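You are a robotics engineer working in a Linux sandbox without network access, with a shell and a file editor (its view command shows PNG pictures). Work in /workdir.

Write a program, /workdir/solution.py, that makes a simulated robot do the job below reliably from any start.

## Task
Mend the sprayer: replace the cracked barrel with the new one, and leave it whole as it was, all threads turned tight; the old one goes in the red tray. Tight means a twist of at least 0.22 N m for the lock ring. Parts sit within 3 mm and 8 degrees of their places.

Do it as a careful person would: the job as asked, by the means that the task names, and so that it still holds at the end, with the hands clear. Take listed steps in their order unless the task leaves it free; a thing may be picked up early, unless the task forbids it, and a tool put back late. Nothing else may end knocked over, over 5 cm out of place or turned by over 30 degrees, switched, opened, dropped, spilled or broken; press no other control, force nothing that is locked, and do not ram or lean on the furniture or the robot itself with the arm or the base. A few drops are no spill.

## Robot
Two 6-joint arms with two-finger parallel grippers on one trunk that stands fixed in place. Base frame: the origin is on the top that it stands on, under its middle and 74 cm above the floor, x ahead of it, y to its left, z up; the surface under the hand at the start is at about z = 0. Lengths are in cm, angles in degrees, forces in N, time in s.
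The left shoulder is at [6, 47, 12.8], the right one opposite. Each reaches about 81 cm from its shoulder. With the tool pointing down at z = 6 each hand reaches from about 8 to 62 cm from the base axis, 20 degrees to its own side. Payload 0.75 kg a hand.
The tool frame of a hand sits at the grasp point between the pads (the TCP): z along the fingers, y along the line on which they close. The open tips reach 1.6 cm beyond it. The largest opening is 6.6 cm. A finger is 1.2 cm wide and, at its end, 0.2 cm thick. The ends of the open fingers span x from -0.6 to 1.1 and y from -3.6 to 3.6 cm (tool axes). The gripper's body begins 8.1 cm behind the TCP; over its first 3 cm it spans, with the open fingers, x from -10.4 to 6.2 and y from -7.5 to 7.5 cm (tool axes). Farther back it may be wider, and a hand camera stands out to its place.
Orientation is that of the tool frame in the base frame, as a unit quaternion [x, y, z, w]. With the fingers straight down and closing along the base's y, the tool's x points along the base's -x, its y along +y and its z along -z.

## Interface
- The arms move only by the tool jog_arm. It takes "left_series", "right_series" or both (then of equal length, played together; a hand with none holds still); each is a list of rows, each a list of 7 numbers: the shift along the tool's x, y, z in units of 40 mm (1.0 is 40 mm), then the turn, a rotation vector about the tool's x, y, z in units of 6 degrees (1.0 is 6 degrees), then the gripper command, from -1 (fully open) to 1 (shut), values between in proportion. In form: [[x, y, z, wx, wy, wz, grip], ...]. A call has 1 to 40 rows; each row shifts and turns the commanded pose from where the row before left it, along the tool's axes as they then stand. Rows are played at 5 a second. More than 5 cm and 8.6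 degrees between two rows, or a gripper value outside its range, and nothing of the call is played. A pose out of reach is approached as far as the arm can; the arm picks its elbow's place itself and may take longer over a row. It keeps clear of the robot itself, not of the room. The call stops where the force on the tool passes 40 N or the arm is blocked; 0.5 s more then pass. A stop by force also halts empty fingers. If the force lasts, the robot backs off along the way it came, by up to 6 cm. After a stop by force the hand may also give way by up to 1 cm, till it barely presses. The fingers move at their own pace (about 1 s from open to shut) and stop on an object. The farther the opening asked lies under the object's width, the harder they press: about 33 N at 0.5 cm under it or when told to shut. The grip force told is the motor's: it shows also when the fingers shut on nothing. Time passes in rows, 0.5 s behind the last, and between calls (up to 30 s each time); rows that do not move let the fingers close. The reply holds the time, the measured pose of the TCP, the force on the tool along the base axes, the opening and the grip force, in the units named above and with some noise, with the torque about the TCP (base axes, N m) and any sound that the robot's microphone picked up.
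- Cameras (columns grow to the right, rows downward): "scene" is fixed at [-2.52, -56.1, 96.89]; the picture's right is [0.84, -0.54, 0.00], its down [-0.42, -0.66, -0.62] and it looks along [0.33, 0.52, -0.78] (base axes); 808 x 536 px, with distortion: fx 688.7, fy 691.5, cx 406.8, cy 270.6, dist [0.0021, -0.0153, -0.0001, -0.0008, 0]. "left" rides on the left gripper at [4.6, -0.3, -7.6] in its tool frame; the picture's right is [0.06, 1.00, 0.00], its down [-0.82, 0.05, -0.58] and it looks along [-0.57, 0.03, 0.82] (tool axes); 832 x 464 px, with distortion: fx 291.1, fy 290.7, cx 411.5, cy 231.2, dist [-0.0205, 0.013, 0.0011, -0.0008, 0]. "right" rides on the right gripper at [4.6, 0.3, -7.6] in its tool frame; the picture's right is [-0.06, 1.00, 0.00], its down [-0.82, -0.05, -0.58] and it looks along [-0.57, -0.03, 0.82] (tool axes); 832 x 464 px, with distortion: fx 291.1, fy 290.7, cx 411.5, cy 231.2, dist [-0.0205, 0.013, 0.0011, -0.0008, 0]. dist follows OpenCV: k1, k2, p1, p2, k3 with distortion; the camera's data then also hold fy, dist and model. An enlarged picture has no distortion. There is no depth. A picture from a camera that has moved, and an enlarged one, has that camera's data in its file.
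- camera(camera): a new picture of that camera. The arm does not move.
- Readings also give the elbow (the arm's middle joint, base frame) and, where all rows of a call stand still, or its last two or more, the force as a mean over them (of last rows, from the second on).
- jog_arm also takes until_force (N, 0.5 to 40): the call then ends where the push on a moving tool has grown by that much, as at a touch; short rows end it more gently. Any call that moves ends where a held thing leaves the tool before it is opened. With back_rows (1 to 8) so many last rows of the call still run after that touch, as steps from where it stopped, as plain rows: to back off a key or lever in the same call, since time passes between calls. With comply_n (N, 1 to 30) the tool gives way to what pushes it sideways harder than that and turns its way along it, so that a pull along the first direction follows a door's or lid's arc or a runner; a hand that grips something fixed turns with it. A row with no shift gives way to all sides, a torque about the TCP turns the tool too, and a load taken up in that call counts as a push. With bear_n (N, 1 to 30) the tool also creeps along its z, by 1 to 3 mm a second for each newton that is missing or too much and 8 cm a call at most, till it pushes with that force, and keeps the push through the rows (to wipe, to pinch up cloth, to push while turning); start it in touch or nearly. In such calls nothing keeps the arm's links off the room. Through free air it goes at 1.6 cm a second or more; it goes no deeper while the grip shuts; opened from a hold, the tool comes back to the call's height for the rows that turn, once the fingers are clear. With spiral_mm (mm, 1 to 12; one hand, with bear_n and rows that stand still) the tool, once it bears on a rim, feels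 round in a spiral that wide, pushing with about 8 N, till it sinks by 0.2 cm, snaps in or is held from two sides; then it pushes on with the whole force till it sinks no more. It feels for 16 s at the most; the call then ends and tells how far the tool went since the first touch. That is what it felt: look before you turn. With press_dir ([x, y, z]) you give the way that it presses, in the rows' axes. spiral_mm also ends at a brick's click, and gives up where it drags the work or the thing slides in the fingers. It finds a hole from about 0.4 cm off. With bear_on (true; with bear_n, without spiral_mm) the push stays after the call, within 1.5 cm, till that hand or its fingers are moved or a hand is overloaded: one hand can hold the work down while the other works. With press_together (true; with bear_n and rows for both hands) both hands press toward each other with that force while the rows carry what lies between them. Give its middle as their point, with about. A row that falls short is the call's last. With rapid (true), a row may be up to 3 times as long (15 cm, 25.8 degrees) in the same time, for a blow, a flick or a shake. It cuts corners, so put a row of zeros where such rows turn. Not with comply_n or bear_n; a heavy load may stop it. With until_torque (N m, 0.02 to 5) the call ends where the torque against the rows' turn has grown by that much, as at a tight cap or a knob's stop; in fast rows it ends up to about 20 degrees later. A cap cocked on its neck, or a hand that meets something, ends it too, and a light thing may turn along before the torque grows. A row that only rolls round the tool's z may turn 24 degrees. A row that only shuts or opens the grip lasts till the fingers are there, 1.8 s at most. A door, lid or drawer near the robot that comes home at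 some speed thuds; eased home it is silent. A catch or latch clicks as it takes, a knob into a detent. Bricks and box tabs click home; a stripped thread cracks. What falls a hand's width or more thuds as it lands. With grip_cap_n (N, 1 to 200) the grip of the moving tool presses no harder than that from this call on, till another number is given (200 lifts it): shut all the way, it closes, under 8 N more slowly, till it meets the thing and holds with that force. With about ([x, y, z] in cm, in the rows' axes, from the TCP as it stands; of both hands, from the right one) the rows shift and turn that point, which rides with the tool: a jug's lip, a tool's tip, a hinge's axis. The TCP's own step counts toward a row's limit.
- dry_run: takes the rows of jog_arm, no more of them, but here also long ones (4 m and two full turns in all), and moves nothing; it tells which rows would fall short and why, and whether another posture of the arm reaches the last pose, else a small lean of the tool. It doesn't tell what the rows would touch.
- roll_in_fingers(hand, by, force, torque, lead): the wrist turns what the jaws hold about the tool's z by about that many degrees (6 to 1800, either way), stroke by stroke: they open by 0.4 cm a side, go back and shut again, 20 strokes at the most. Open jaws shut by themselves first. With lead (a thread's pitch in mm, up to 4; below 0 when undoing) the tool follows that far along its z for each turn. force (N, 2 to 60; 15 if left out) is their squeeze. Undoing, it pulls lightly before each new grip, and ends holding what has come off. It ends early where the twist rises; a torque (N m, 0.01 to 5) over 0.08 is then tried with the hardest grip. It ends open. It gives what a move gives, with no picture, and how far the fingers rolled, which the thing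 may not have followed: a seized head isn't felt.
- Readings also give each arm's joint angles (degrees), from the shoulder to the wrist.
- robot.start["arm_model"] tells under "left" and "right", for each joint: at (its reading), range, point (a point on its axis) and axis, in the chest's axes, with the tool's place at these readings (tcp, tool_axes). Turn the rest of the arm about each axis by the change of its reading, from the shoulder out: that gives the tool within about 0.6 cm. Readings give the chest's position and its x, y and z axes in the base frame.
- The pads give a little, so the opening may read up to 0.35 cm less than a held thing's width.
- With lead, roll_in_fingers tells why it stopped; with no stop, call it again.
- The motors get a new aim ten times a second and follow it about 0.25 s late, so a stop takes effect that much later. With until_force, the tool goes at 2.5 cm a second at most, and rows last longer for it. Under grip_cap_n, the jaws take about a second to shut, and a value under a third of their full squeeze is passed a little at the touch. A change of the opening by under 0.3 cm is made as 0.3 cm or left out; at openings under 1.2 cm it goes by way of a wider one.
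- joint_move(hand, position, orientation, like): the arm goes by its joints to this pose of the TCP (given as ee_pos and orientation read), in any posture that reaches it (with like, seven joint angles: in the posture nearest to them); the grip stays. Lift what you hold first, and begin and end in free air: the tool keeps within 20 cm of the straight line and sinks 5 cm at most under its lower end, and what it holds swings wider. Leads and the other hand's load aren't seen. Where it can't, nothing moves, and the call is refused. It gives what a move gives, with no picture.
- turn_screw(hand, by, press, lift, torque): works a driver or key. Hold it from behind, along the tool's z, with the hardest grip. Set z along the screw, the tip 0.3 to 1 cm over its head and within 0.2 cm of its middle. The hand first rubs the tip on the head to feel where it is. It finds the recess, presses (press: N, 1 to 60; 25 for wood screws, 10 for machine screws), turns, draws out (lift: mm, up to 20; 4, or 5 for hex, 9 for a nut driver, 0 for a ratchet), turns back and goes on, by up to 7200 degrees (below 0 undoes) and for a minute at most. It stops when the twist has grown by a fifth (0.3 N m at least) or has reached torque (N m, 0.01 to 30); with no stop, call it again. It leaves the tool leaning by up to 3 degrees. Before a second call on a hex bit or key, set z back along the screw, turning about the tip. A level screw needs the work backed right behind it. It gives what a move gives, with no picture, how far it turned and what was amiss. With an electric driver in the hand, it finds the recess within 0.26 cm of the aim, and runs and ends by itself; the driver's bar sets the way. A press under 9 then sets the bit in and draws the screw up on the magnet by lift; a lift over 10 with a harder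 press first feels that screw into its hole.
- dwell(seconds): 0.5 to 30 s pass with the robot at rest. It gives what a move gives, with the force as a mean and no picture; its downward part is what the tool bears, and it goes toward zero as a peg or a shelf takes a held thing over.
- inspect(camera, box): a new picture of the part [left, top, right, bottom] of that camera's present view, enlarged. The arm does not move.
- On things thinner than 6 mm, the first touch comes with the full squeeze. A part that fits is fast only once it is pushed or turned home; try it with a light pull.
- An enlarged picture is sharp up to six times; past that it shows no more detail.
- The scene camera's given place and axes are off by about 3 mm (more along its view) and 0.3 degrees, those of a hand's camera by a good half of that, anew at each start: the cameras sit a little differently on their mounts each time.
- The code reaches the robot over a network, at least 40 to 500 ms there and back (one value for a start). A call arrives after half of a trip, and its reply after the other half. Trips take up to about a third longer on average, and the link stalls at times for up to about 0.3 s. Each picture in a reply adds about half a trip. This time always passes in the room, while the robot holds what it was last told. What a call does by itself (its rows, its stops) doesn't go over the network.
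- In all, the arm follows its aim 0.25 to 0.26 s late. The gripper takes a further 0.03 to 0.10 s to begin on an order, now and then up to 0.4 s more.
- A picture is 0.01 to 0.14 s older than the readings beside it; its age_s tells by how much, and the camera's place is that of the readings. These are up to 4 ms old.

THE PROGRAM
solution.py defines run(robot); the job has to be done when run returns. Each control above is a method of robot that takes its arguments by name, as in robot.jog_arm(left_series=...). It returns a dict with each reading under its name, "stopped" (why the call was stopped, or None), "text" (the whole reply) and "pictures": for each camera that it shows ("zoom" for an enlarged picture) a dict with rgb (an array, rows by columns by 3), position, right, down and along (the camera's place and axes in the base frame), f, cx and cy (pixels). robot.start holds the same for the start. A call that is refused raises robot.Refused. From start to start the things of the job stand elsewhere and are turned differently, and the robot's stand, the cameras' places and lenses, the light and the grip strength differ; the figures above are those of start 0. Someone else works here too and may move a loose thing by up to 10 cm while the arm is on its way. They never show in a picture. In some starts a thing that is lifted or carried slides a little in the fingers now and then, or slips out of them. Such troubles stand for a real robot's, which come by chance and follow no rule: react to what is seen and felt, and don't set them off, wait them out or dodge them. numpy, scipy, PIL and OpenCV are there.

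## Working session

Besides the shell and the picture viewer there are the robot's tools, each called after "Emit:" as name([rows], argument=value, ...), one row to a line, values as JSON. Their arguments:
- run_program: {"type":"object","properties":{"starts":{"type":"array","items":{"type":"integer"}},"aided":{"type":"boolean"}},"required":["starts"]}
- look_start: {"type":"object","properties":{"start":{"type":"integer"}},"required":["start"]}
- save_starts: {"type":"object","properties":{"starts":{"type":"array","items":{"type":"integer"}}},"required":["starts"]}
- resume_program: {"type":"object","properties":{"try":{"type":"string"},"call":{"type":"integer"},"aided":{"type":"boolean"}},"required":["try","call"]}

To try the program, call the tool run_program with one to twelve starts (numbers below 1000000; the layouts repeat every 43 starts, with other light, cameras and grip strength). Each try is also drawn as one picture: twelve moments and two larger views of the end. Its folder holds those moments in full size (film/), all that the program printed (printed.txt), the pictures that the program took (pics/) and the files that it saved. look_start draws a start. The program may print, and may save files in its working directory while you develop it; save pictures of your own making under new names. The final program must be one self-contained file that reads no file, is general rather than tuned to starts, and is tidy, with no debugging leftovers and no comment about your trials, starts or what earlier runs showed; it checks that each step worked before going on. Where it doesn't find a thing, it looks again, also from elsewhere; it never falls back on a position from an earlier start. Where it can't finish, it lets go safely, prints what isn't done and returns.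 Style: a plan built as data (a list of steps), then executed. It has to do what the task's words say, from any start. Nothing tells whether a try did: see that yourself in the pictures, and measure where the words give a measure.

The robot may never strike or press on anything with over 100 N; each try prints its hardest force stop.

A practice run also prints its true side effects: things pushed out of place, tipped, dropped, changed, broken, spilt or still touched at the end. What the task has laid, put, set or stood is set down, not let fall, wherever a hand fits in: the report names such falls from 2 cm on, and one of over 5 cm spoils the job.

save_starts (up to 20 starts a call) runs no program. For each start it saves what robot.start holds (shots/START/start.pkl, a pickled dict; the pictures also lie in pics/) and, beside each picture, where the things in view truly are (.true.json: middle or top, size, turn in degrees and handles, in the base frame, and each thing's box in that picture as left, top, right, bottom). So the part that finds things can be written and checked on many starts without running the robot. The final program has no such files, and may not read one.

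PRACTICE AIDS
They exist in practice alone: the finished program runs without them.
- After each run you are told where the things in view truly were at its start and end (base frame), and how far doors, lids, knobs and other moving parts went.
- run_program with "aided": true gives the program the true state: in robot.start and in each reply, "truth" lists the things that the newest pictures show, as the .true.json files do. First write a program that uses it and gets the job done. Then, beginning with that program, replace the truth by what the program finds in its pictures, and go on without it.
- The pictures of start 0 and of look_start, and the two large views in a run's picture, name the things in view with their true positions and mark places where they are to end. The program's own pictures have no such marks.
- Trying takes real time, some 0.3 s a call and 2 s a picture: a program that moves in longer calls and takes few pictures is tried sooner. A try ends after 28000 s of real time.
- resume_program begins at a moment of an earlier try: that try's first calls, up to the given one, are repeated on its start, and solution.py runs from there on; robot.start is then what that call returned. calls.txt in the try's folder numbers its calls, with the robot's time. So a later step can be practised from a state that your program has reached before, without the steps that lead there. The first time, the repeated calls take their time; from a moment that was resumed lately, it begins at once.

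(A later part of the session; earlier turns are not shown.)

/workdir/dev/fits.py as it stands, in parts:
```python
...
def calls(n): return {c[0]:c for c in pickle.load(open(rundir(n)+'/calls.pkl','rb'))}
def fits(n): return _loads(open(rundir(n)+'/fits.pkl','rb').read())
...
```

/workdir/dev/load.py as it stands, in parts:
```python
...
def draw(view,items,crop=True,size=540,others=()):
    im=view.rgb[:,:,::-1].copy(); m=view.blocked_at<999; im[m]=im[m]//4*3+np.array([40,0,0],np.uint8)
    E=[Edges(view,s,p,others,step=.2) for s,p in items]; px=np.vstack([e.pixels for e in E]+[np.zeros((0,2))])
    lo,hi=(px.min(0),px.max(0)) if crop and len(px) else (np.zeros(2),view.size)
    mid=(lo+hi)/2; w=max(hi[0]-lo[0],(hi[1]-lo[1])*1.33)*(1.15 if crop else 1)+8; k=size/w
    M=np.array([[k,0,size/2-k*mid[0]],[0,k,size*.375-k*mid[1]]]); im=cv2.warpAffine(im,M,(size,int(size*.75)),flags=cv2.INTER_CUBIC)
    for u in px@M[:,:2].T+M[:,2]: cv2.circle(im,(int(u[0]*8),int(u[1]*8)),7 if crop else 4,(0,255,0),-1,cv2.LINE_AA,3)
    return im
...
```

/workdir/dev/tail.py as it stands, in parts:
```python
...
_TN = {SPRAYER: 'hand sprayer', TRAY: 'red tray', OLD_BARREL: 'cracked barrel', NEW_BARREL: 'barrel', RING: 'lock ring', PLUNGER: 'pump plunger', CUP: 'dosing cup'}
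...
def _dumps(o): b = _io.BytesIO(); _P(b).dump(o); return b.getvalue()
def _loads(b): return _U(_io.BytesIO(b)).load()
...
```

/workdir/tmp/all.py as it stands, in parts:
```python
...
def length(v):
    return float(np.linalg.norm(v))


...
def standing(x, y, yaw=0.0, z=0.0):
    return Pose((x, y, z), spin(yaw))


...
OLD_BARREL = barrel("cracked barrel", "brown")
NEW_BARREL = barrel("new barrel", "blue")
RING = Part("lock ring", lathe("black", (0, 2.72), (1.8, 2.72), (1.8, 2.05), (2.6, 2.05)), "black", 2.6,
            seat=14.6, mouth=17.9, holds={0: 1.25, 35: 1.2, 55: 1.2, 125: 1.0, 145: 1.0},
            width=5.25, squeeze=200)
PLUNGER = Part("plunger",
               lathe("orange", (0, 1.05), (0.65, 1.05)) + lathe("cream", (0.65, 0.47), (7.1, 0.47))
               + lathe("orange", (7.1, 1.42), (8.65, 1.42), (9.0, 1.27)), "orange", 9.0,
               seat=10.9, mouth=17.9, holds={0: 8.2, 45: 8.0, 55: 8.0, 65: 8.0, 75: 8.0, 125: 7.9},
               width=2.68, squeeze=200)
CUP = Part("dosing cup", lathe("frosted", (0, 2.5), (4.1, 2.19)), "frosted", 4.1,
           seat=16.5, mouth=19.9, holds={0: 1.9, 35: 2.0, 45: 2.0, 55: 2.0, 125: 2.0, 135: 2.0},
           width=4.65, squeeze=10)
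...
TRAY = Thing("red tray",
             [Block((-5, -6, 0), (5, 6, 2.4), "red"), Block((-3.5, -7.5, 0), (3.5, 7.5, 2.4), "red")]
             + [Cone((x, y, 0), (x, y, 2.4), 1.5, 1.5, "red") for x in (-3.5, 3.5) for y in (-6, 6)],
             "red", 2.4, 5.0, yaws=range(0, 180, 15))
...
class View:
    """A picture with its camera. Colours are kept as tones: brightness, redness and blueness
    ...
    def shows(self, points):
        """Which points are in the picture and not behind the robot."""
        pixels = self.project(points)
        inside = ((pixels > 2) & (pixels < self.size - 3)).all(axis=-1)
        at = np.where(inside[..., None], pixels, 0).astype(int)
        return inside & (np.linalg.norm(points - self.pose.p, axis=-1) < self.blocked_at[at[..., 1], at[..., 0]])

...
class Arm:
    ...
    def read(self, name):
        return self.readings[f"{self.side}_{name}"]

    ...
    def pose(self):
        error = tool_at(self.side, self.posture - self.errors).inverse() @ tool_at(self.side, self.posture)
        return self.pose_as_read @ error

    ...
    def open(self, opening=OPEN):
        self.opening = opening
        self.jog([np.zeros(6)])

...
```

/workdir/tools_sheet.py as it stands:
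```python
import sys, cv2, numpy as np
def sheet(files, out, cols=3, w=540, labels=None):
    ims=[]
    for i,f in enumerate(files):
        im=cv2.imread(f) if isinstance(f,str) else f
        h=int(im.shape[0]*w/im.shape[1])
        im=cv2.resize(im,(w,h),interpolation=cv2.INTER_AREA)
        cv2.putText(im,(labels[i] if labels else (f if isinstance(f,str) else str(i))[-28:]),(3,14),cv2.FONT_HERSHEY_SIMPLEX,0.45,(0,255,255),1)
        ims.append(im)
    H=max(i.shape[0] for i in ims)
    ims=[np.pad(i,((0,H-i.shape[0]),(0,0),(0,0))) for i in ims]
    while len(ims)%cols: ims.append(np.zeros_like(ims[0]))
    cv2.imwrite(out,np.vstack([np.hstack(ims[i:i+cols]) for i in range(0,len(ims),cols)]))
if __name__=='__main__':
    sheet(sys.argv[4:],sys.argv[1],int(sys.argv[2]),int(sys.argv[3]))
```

View /workdir/tmp/f16.png

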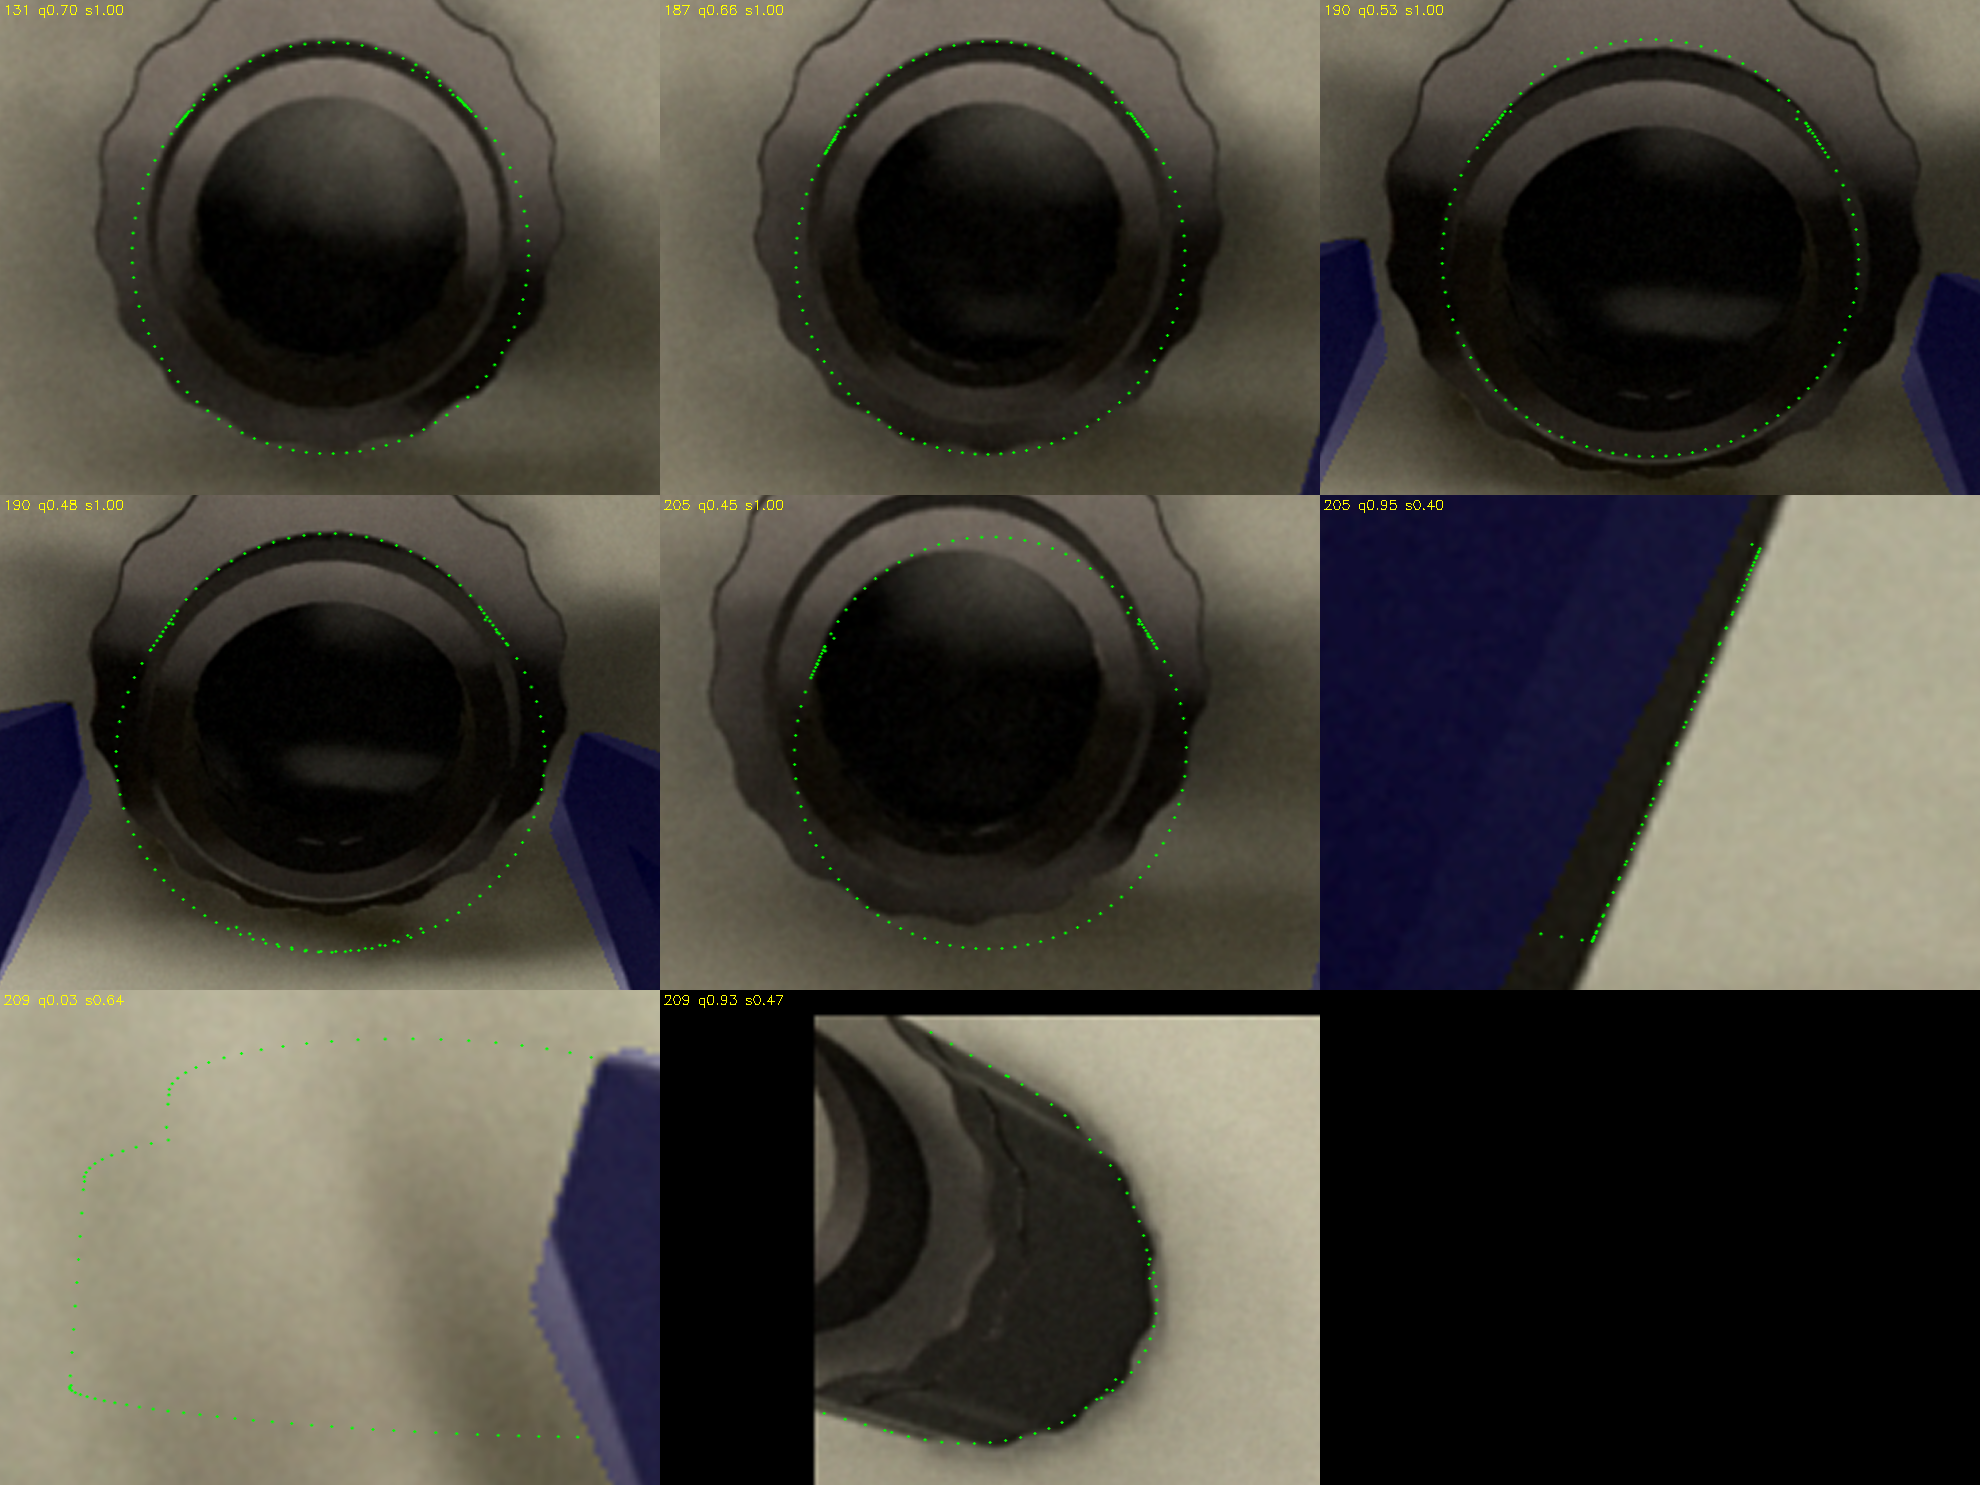

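View /workdir/tmp/f53.png

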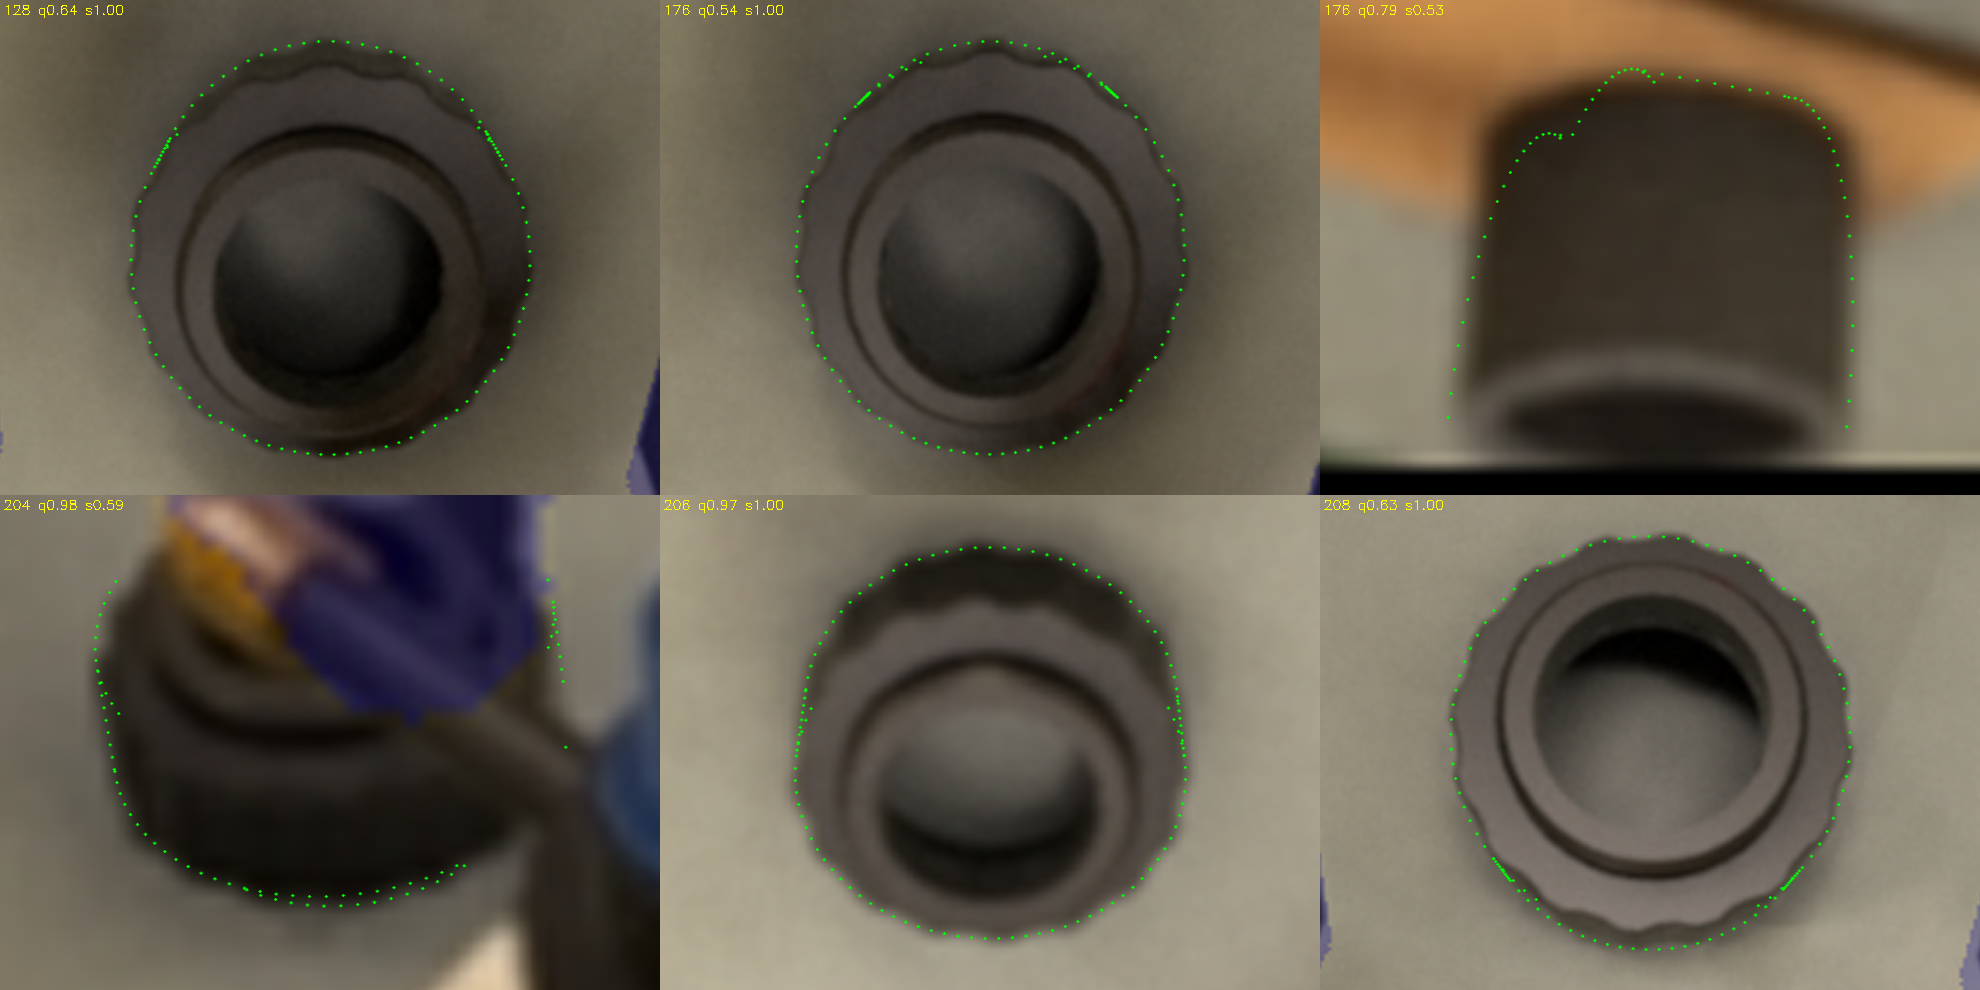

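```bash
cd /workdir/dev; cat load.py; ls ../runs | tr '\n' ' '; du -sh ../runs; df -h /workdir | tail -1
```

```text
import glob,pickle,sys,json,time
sys.path.insert(0,'/workdir')
def source(upto='z'):
    return ''.join(open(f).read() for f in sorted(glob.glob('/workdir/src/*.py')) if f.split('/')[-1][0]<=upto)
open('/workdir/tmp/all.py','w').write(source())
exec(compile(source(),'/workdir/tmp/all.py','exec'))
np.set_printoptions(precision=2,suppress=True,linewidth=170)
from tools_sheet import sheet
def log(n): return pickle.load(open(glob.glob(f'/workdir/runs/{n:03d}_*')[0]+'/log.pkl','rb'))
def start(s): return pickle.load(open(f'/workdir/shots/{s}/start.pkl','rb'))
def truths(s):
    T={}
    for c in('scene','left','right'):
        for t in json.load(open(f'/workdir/shots/{s}/pics/000_{c}.true.json'))['things']: T[t['name']]=t
    return T
def draw(view,items,crop=True,size=540,others=()):
    im=view.rgb[:,:,::-1].copy(); m=view.blocked_at<999; im[m]=im[m]//4*3+np.array([40,0,0],np.uint8)
    E=[Edges(view,s,p,others,step=.2) for s,p in items]; px=np.vstack([e.pixels for e in E]+[np.zeros((0,2))])
    lo,hi=(px.min(0),px.max(0)) if crop and len(px) else (np.zeros(2),view.size)
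    mid=(lo+hi)/2; w=max(hi[0]-lo[0],(hi[1]-lo[1])*1.33)*(1.15 if crop else 1)+8; k=size/w
    M=np.array([[k,0,size/2-k*mid[0]],[0,k,size*.375-k*mid[1]]]); im=cv2.warpAffine(im,M,(size,int(size*.75)),flags=cv2.INTER_CUBIC)
    for u in px@M[:,:2].T+M[:,2]: cv2.circle(im,(int(u[0]*8),int(u[1]*8)),7 if crop else 4,(0,255,0),-1,cv2.LINE_AA,3)
    return im
def truth(e,name):
    for t in e['truth'] or []:
        if t['name']==name: return t
def qof(st,h): return np.delete(st[h+'_joint angles'],2)*MIRRORS[h]
def tool(st,h): return Pose(st[h+'_ee_pos'],Rotation.from_quat(st[h+'_orientation']).as_matrix())
def draw2(view,shape,pose,size=540,others=()):
    im=view.rgb[:,:,::-1].copy(); im=(255*(im/255.)**.7).astype(np.uint8)
    e=Edges(view,shape,pose,others); px=e.pixels
    scale=view.scale(pose(e.points).mean(axis=0)); tight=max(1.2,.07*scale)
    off,clear=e.offsets(view,2*tight,max(1.5,.05*scale))
    lo,hi=px.min(0),px.max(0); mid=(lo+hi)/2; w=max(hi[0]-lo[0],(hi[1]-lo[1])*1.33)*1.15+8; k=size/w
    M=np.array([[k,0,size/2-k*mid[0]],[0,k,size*.375-k*mid[1]]]); im=cv2.warpAffine(im,M,(size,int(size*.75)),flags=cv2.INTER_CUBIC)
    for u,o,c in zip(px@M[:,:2].T+M[:,2],off,clear):
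        col=(0,0,255) if c<.2 else (0,255,255) if c<.6 else (255,0,255) if abs(o)>1.3*tight else (0,255,0)
        cv2.circle(im,(int(u[0]*8),int(u[1]*8)),10,col,-1,cv2.LINE_AA,3)
    return im
002_start0 003_start0 004_start0 005_start0 006_start0 007_start0 008_start0 009_start0 010_start0 011_start0 012_start0 013_start0 014_start0 015_start0 016_start0 016_start1 016_start5 017_start0 018_start0 018_start1 018_start10 018_start11 018_start2 018_start3 018_start4 018_start5 018_start6 018_start7 018_start8 018_start9 019_start4 020_start4 021_start0 021_start1 021_start11 021_start12 021_start13 021_start15 021_start17 021_start2 021_start3 021_start4 021_start5 021_start9 022_start4 023_start12 023_start14 023_start15 023_start16 023_start17 023_start18 023_start19 023_start4 023_start49 023_start50 023_start51 023_start53 3.3G	../runs
/dev/vda        252G  4.8G   77G   6% /
```

```bash
cd /workdir/dev; cat > ds.py <<'E'
"""collect pictures of parts (on the table or not) with truth -> tmp/ds/<run>.pkl"""
from fits import *
import os
os.makedirs('/workdir/tmp/ds',exist_ok=True)
def kind(shape):
    for t in (RING,CUP,PLUNGER,OLD_BARREL,NEW_BARREL,TRAY):
        if len(shape)==len(t.shape) and all(type(a)==type(b) and a.paint==b.paint for a,b in zip(shape,t.shape)): return t
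for d in sorted(glob.glob('/workdir/runs/0*')):
    r,s=d.split('/')[-1].split('_start')
    if int(r) not in map(int,sys.argv[1:]): continue
    n='%d.%s'%(int(r),s)
    try: C=calls(n); F=fits(n)
    except Exception as e: print(n,e); continue
    out={}
    for f in F:
        t=kind(f['shape'])
        if t is None or f['n'] not in C: continue
        T={x['name']:x for x in C[f['n']][3].get('truth') or []}
        key=(f['n'],t.name)
        if key not in out: out[key]=dict(run=n,n=f['n'],thing=t.name,pic=list(C[f['n']][3]['pictures'].values())[0],camera=list(C[f['n']][3]['pictures'])[0],cam=f['cam'],blocked=f['blocked'],others=f['others'],guess=f['guess'],args=f['args'],fit=f['fit'],truth=T.get(_TN[t]),all=T)
    open('/workdir/tmp/ds/%s.pkl'%n,'wb').write(_dumps(list(out.values()))); print(n,len(out),sum(k[1]=='lock ring' for k in out))
E
python3 ds.py 18 21 23
```

```text
Traceback (most recent call last):
  File "/workdir/dev/ds.py", line 20, in <module>
    if key not in out: out[key]=dict(run=n,n=f['n'],thing=t.name,pic=list(C[f['n']][3]['pictures'].values())[0],camera=list(C[f['n']][3]['pictures'])[0],cam=f['cam'],blocked=f['blocked'],others=f['others'],guess=f['guess'],args=f['args'],fit=f['fit'],truth=T.get(_TN[t]),all=T)
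                                                                                                                                                                                                                                                                       ^^^
NameError: name '_TN' is not defined
```

```bash
cd /workdir/dev; sed -i 's/^from fits import \*/exec(open("fits.py").read().split("if __name__")[0].replace("from load import *",open("load.py").read()))/' ds.py; python3 ds.py 18 21 23
```

```text
18.0 7 0
18.1 28 3
18.10 49 9
18.11 7 0
18.2 7 0
18.3 7 0
18.4 28 3
18.5 39 3
18.6 49 9
18.7 51 9
18.8 49 9
18.9 6 0
21.0 49 8
21.1 52 8
21.11 46 8
21.12 71 8
21.13 49 8
21.15 53 15
21.17 17 0
21.2 49 8
21.3 59 8
21.4 67 8
21.5 48 10
21.9 62 11
23.12 48 12
23.14 43 8
23.15 43 8
23.16 36 14
23.17 45 8
23.18 49 10
23.19 43 8
23.4 43 8
23.49 43 8
23.50 45 10
23.51 43 8
23.53 56 34
```

```bash
cd /workdir/dev; cat > dsl.py <<'E'
exec(open("fits.py").read().split("if __name__")[0].replace("from load import *",open("load.py").read()))
def items(name,pred=lambda e:True):
    out=[]
    for f in sorted(glob.glob('/workdir/tmp/ds/*.pkl')):
        out+=[e for e in _loads(open(f,'rb').read()) if e['thing']==name and pred(e)]
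    return out
def vw(e):
    p=dict(e['pic']); p['rgb']=cv2.imdecode(p['rgb'],1)
    v=View(p); v.pose=e['cam']; b=cv2.imdecode(e['blocked'],0).astype(np.float32); b[b==255]=1e3; v.blocked_at=b; return v
def ontable(e): return e['truth'] and e['truth']['centre'][2]<3 and e['args'] and e['args'][1][3]>1
E
cat > r1.py <<'E'
exec(open('dsl.py').read())
I=items('lock ring',ontable); print(len(I)); ims=[];L=[]
for e in I:
    v=vw(e); f=e['fit']; c=np.array(e['truth']['centre'])
    print(e['run'],e['n'],e['camera'],'q%.2f s%.2f'%(f.quality,f.share),f.pose(RING.middle)-c,'t%.1f'%f.pose.tilt,e['truth'].get('tilt'),'dist %.1f'%length(v.pose.p-c),'rad',e['args'][2])
    if v.shows(c[None])[0]:
        ims.append(draw(v,[(RING.shape,f.pose if length(f.pose(RING.middle)-c)<1 else standing(*c[:2]))],size=280)); L.append('%s %d q%.2f'%(e['run'],e['n'],f.quality))
sheet(ims[:49],'/workdir/tmp/a.png',7,280,L); sheet(ims[49:],'/workdir/tmp/b.png',7,280,L[49:])
E
python3 r1.py
```

```text
118
18.1 133 left q0.85 s1.00 [ 0.23  0.37 -0.13] t0.5 0 dist 15.1 rad 1.5
18.10 124 left q0.82 s1.00 [ 0.58 -0.7   0.22] t0.6 0 dist 15.3 rad 1.5
18.10 172 left q0.83 s1.00 [ 0.56 -0.69  0.21] t0.5 0 dist 16.3 rad 3.0
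18.10 175 left q0.84 s1.00 [ 0.59 -0.68  0.25] t0.5 0 dist 12.2 rad 0.8
18.4 130 left q0.74 s1.00 [ 0.14 -0.49 -0.06] t0.4 0 dist 15.2 rad 1.5
18.5 128 left q0.91 s1.00 [-0.13  0.35 -0.11] t0.6 0 dist 15.0 rad 1.5
18.6 127 left q0.93 s1.00 [ 0.12 -0.22  0.23] t1.0 0 dist 15.7 rad 1.5
18.6 174 left q0.95 s1.00 [ 0.12 -0.19  0.14] t2.1 0 dist 16.3 rad 3.0
18.6 177 left q0.93 s1.00 [ 0.17 -0.25  0.19] t0.5 0 dist 12.3 rad 0.8
18.7 126 left q0.88 s1.00 [ 0.18  0.3  -0.14] t0.7 0 dist 15.0 rad 1.5
18.7 175 left q0.91 s1.00 [ 0.19  0.35 -0.19] t0.2 0 dist 15.7 rad 3.0
18.7 178 left q0.91 s1.00 [ 0.2   0.34 -0.1 ] t0.3 0 dist 11.6 rad 0.8
18.8 127 left q0.91 s1.00 [-0.07 -0.49  0.  ] t0.5 0 dist 15.5 rad 1.5
18.8 174 left q0.92 s1.00 [-0.1  -0.49  0.01] t0.6 0 dist 15.9 rad 3.0
18.8 177 left q0.92 s1.00 [-0.03 -0.54  0.07] t0.4 0 dist 12.2 rad 0.8
21.0 126 left q0.88 s1.00 [ 0.16 -0.07 -0.01] t0.7 0 dist 15.2 rad 1.5
21.0 185 left q0.86 s1.00 [ 0.1  -0.06 -0.01] t1.1 0 dist 16.4 rad 3.0
21.0 188 left q0.90 s1.00 [ 0.08 -0.02  0.03] t0.1 0 dist 11.9 rad 0.8
21.1 128 left q0.83 s1.00 [ 0.28  0.31 -0.13] t0.6 0 dist 15.0 rad 1.5
21.1 197 left q0.87 s1.00 [ 0.28  0.35 -0.19] t0.4 0 dist 15.5 rad 3.0
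21.1 200 left q0.88 s1.00 [ 0.26  0.34 -0.12] t0.2 0 dist 11.5 rad 0.8
21.11 129 left q0.87 s1.00 [ 0.31  0.33 -0.33] t0.1 0 dist 14.9 rad 1.5
21.11 175 left q0.86 s1.00 [ 0.29  0.35 -0.33] t0.9 0 dist 15.8 rad 3.0
21.11 178 left q0.87 s1.00 [ 0.26  0.37 -0.25] t0.5 0 dist 11.3 rad 0.8
21.12 129 left q0.88 s1.00 [-0.08  1.14 -0.29] t0.8 0 dist 15.0 rad 1.5
21.12 325 left q0.85 s1.00 [-0.28  1.39 -0.44] t0.6 0 dist 15.7 rad 3.0
21.12 328 left q0.86 s1.00 [-0.27  1.39 -0.35] t0.3 0 dist 11.6 rad 0.8
21.13 145 left q0.84 s1.00 [-0.48  0.59 -0.3 ] t0.8 0 dist 15.1 rad 1.5
21.13 191 left q0.83 s1.00 [-0.5   0.61 -0.38] t1.7 0 dist 15.8 rad 3.0
21.13 194 left q0.80 s1.00 [-0.47  0.59 -0.32] t0.4 0 dist 11.6 rad 0.8
21.15 133 left q0.88 s1.00 [-1.06  0.5  -0.36] t0.7 0 dist 15.3 rad 1.5
21.15 184 left q0.69 s1.00 [-0.92  1.34 -2.73] t0.9 0 dist 16.3 rad 3.0
21.15 187 left q0.37 s1.00 [-0.59  1.7  -2.37] t0.5 0 dist 9.7 rad 0.8
21.15 203 left q0.92 s1.00 [-0.89  0.52 -0.34] t0.9 0 dist 15.2 rad 1.5
21.15 205 left q0.90 s1.00 [-0.91  0.46 -0.3 ] t1.2 0 dist 16.2 rad 3.0
21.15 208 left q0.90 s1.00 [-0.94  0.48 -0.3 ] t0.2 0 dist 11.9 rad 0.8
21.2 130 left q0.81 s1.00 [-0.08  0.25 -0.05] t0.5 0 dist 15.3 rad 1.5
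21.2 186 left q0.83 s1.00 [-0.12  0.29 -0.14] t1.4 0 dist 15.9 rad 3.0
21.2 189 left q0.82 s1.00 [-0.04  0.33 -0.03] t0.2 0 dist 11.6 rad 0.8
21.3 126 left q0.93 s1.00 [ 0.44 -0.19 -0.04] t1.0 0 dist 14.7 rad 1.5
21.3 231 left q0.91 s1.00 [ 0.46 -0.19 -0.02] t1.5 0 dist 16.4 rad 3.0
21.3 234 left q0.85 s1.00 [ 0.48 -0.24  0.08] t0.5 0 dist 11.6 rad 0.8
21.4 129 left q0.76 s1.00 [-0.01 -0.54 -0.04] t0.9 0 dist 15.1 rad 1.5
21.4 295 left q0.81 s1.00 [-0.03 -0.55 -0.05] t1.7 0 dist 16.4 rad 3.0
21.4 298 left q0.79 s1.00 [-0.01 -0.55 -0.01] t0.4 0 dist 11.7 rad 0.8
21.5 126 left q0.92 s1.00 [-0.13  0.31 -0.14] t0.8 0 dist 15.1 rad 1.5
21.5 172 left q0.90 s1.00 [ 2.04 -3.81 -0.07] t0.7 0 dist 17.1 rad 3.0
21.5 175 left q0.03 s1.00 [ 3.4  -7.43 -0.12] t0.0 0 dist 14.6 rad 0.8
21.5 179 left q0.89 s1.00 [-0.05  0.19 -0.25] t1.5 0 dist 16.1 rad 3.0
21.5 182 left q0.88 s1.00 [-0.14  0.24 -0.12] t0.3 0 dist 11.6 rad 0.8
21.9 127 left q0.88 s1.00 [-0.13  0.3  -0.07] t0.6 0 dist 15.3 rad 1.5
21.9 234 left q0.88 s1.00 [-0.04  0.32 -0.18] t1.1 0 dist 15.9 rad 3.0
21.9 237 left q0.81 s1.00 [-0.11  0.36 -0.06] t0.4 0 dist 11.6 rad 0.8
23.12 139 left q0.88 s1.00 [-0.13  1.15 -0.37] t0.1 0 dist 14.9 rad 1.5
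23.12 193 left q0.90 s1.00 [-0.14  1.16 -0.42] t0.7 0 dist 15.7 rad 3.0
23.12 196 left q0.87 s1.00 [-0.11  1.24 -0.37] t0.5 0 dist 11.5 rad 0.8
23.14 140 left q0.91 s1.00 [-0.52 -0.1   0.09] t1.1 0 dist 15.3 rad 1.5
23.14 197 left q0.91 s1.00 [-0.57 -0.12  0.1 ] t1.5 0 dist 15.8 rad 3.0
23.14 200 left q0.85 s1.00 [-0.57 -0.09  0.15] t0.5 0 dist 12.2 rad 0.8
23.15 133 left q0.88 s1.00 [-1.09  0.54 -0.42] t1.0 0 dist 15.4 rad 1.5
23.15 182 left q0.87 s1.00 [-1.14  0.54 -0.4 ] t0.5 0 dist 15.8 rad 3.0
23.15 185 left q0.88 s1.00 [-1.09  0.51 -0.36] t0.3 0 dist 12.1 rad 0.8
23.16 131 left q0.70 s1.00 [ 1.44 -0.02 -1.96] t0.6 0 dist 14.5 rad 1.5
23.16 187 left q0.66 s1.00 [ 1.58 -0.01 -2.03] t0.7 0 dist 13.6 rad 3.0
23.16 190 left q0.53 s1.00 [ 1.7  -0.07 -1.93] t1.1 0 dist 9.0 rad 0.8
23.16 196 left q0.66 s1.00 [ 1.55 -0.01 -1.95] t0.6 0 dist 13.4 rad 3.0
23.16 199 left q0.59 s1.00 [ 1.63 -0.07 -1.96] t0.9 0 dist 9.0 rad 0.8
23.16 205 left q0.45 s1.00 [ 2.2   0.43 -2.6 ] t1.1 0 dist 13.3 rad 3.0
23.16 209 left q0.03 s0.64 [ 20.64 -17.78   1.47] t94.7 0 dist 28.8 rad 3.0
23.16 213 left q0.85 s1.00 [ 0.49 -0.14 -0.8 ] t177.9 0 dist 16.1 rad 3.0
23.16 216 left q0.77 s1.00 [ 0.56 -0.13 -0.76] t180.0 0 dist 10.9 rad 0.8
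23.16 229 left q0.80 s1.00 [ 0.33 -1.26 -0.12] t90.6 90 dist 13.9 rad 1.5
23.16 231 left q0.56 s1.00 [ 0.42 -0.56 -0.11] t91.1 90 dist 15.5 rad 3.0
23.17 133 left q0.87 s1.00 [ 1.33 -0.13  0.  ] t0.8 0 dist 15.1 rad 1.5
23.17 189 left q0.89 s1.00 [ 1.34 -0.16  0.01] t1.2 0 dist 15.9 rad 3.0
23.17 192 left q0.87 s1.00 [ 1.34 -0.1   0.13] t0.5 0 dist 11.7 rad 0.8
23.18 131 left q0.91 s1.00 [1.13 0.28 0.09] t0.7 0 dist 15.2 rad 1.5
23.18 183 left q0.89 s1.00 [1.1  0.24 0.11] t1.4 0 dist 16.2 rad 3.0
23.18 186 left q0.92 s1.00 [1.18 0.29 0.1 ] t0.2 0 dist 11.8 rad 0.8
23.19 128 left q0.85 s1.00 [ 0.25 -0.05  0.01] t0.5 0 dist 14.9 rad 1.5
23.19 176 left q0.85 s1.00 [ 0.24 -0.05 -0.04] t0.9 0 dist 16.2 rad 3.0
23.19 179 left q0.85 s1.00 [0.19 0.   0.08] t0.1 0 dist 11.6 rad 0.8
23.4 134 left q0.78 s1.00 [ 0.02 -0.5  -0.01] t0.6 0 dist 14.9 rad 1.5
23.4 185 left q0.77 s1.00 [ 0.   -0.54 -0.05] t1.5 0 dist 16.3 rad 3.0
23.4 188 left q0.80 s1.00 [ 0.04 -0.51 -0.05] t0.1 0 dist 11.9 rad 0.8
23.49 132 left q0.89 s1.00 [ 0.01 -0.5   0.13] t1.0 0 dist 15.1 rad 1.5
23.49 180 left q0.91 s1.00 [-0.02 -0.48  0.09] t2.0 0 dist 15.9 rad 3.0
23.49 183 left q0.85 s1.00 [ 0.02 -0.51  0.15] t0.6 0 dist 11.8 rad 0.8
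23.50 129 left q0.83 s1.00 [0.34 0.16 0.05] t0.4 0 dist 15.1 rad 1.5
23.50 179 left q0.75 s1.00 [0.36 0.19 0.03] t0.4 0 dist 16.8 rad 3.0
23.50 182 left q0.83 s1.00 [ 0.34  0.07 -0.01] t0.2 0 dist 11.9 rad 0.8
23.51 133 left q0.91 s1.00 [-0.04 -0.17 -0.08] t1.0 0 dist 15.0 rad 1.5
23.51 185 left q0.88 s1.00 [-0.06 -0.21 -0.1 ] t1.3 0 dist 15.4 rad 3.0
23.51 188 left q0.85 s1.00 [-0.02 -0.21  0.04] t0.2 0 dist 11.7 rad 0.8
23.53 128 left q0.64 s1.00 [ 0.06 -0.69  0.1 ] t0.1 0 dist 14.8 rad 1.5
23.53 176 left q0.54 s1.00 [ 0.02 -0.67  0.09] t1.7 0 dist 16.2 rad 3.0
23.53 183 right q0.35 s1.00 [ 23.06 -40.92   1.15] t89.7 0 dist 50.4 rad 3.0
23.53 206 left q0.97 s1.00 [ 0.33 -0.85 -0.99] t178.5 0 dist 31.2 rad 4.0
23.53 208 left q0.63 s1.00 [-0.34 -0.85 -0.77] t178.5 0 dist 15.3 rad 3.0
23.53 211 left q0.63 s1.00 [-0.37 -0.84 -0.75] t179.9 0 dist 11.3 rad 0.8
23.53 223 left q0.10 s1.00 [ 0.43 -5.33  1.19] t89.8 180 dist 10.8 rad 1.5
23.53 225 left q0.56 s1.00 [ 0.4  -0.55  0.1 ] t88.9 180 dist 17.3 rad 3.0
23.53 229 left q0.53 s1.00 [ 1.29 -0.37 -0.82] t2.8 180 dist 16.1 rad 3.0
23.53 233 left q0.66 s1.00 [ 0.56 -0.77 -0.02] t178.7 180 dist 16.9 rad 3.0
23.53 236 left q0.66 s1.00 [ 0.56 -0.74  0.05] t179.9 180 dist 12.2 rad 0.8
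23.53 249 left q0.83 s1.00 [ 0.27 -0.67 -0.04] t89.6 90 dist 14.7 rad 1.5
23.53 251 left q0.92 s1.00 [ 0.29 -0.52 -0.17] t89.2 90 dist 16.1 rad 3.0
23.53 254 left q0.82 s1.00 [ 0.24 -0.54 -0.12] t89.0 90 dist 11.5 rad 0.8
23.53 267 left q0.90 s1.00 [ 0.29 -0.58 -0.25] t89.5 90 dist 14.6 rad 1.5
23.53 269 left q0.90 s1.00 [ 0.29 -0.6  -0.24] t89.5 90 dist 15.8 rad 3.0
23.53 272 left q0.79 s1.00 [ 0.26 -0.57 -0.12] t89.1 90 dist 11.4 rad 0.8
23.53 285 left q0.91 s1.00 [ 0.3  -0.61 -0.26] t89.8 90 dist 14.6 rad 1.5
23.53 287 left q0.91 s1.00 [ 0.29 -0.56 -0.28] t89.6 90 dist 15.7 rad 3.0
23.53 290 left q0.84 s1.00 [ 0.29 -0.62 -0.12] t89.2 90 dist 11.4 rad 0.8
23.53 303 left q0.94 s1.00 [ 0.3  -0.59 -0.21] t89.7 90 dist 14.9 rad 1.5
23.53 305 left q0.91 s1.00 [ 0.28 -0.61 -0.18] t89.0 90 dist 15.8 rad 3.0
23.53 308 left q0.80 s1.00 [ 0.31 -0.58 -0.07] t88.7 90 dist 11.6 rad 0.8
23.53 321 left q0.90 s1.00 [ 0.33 -0.53 -0.15] t89.2 90 dist 14.7 rad 1.5
```

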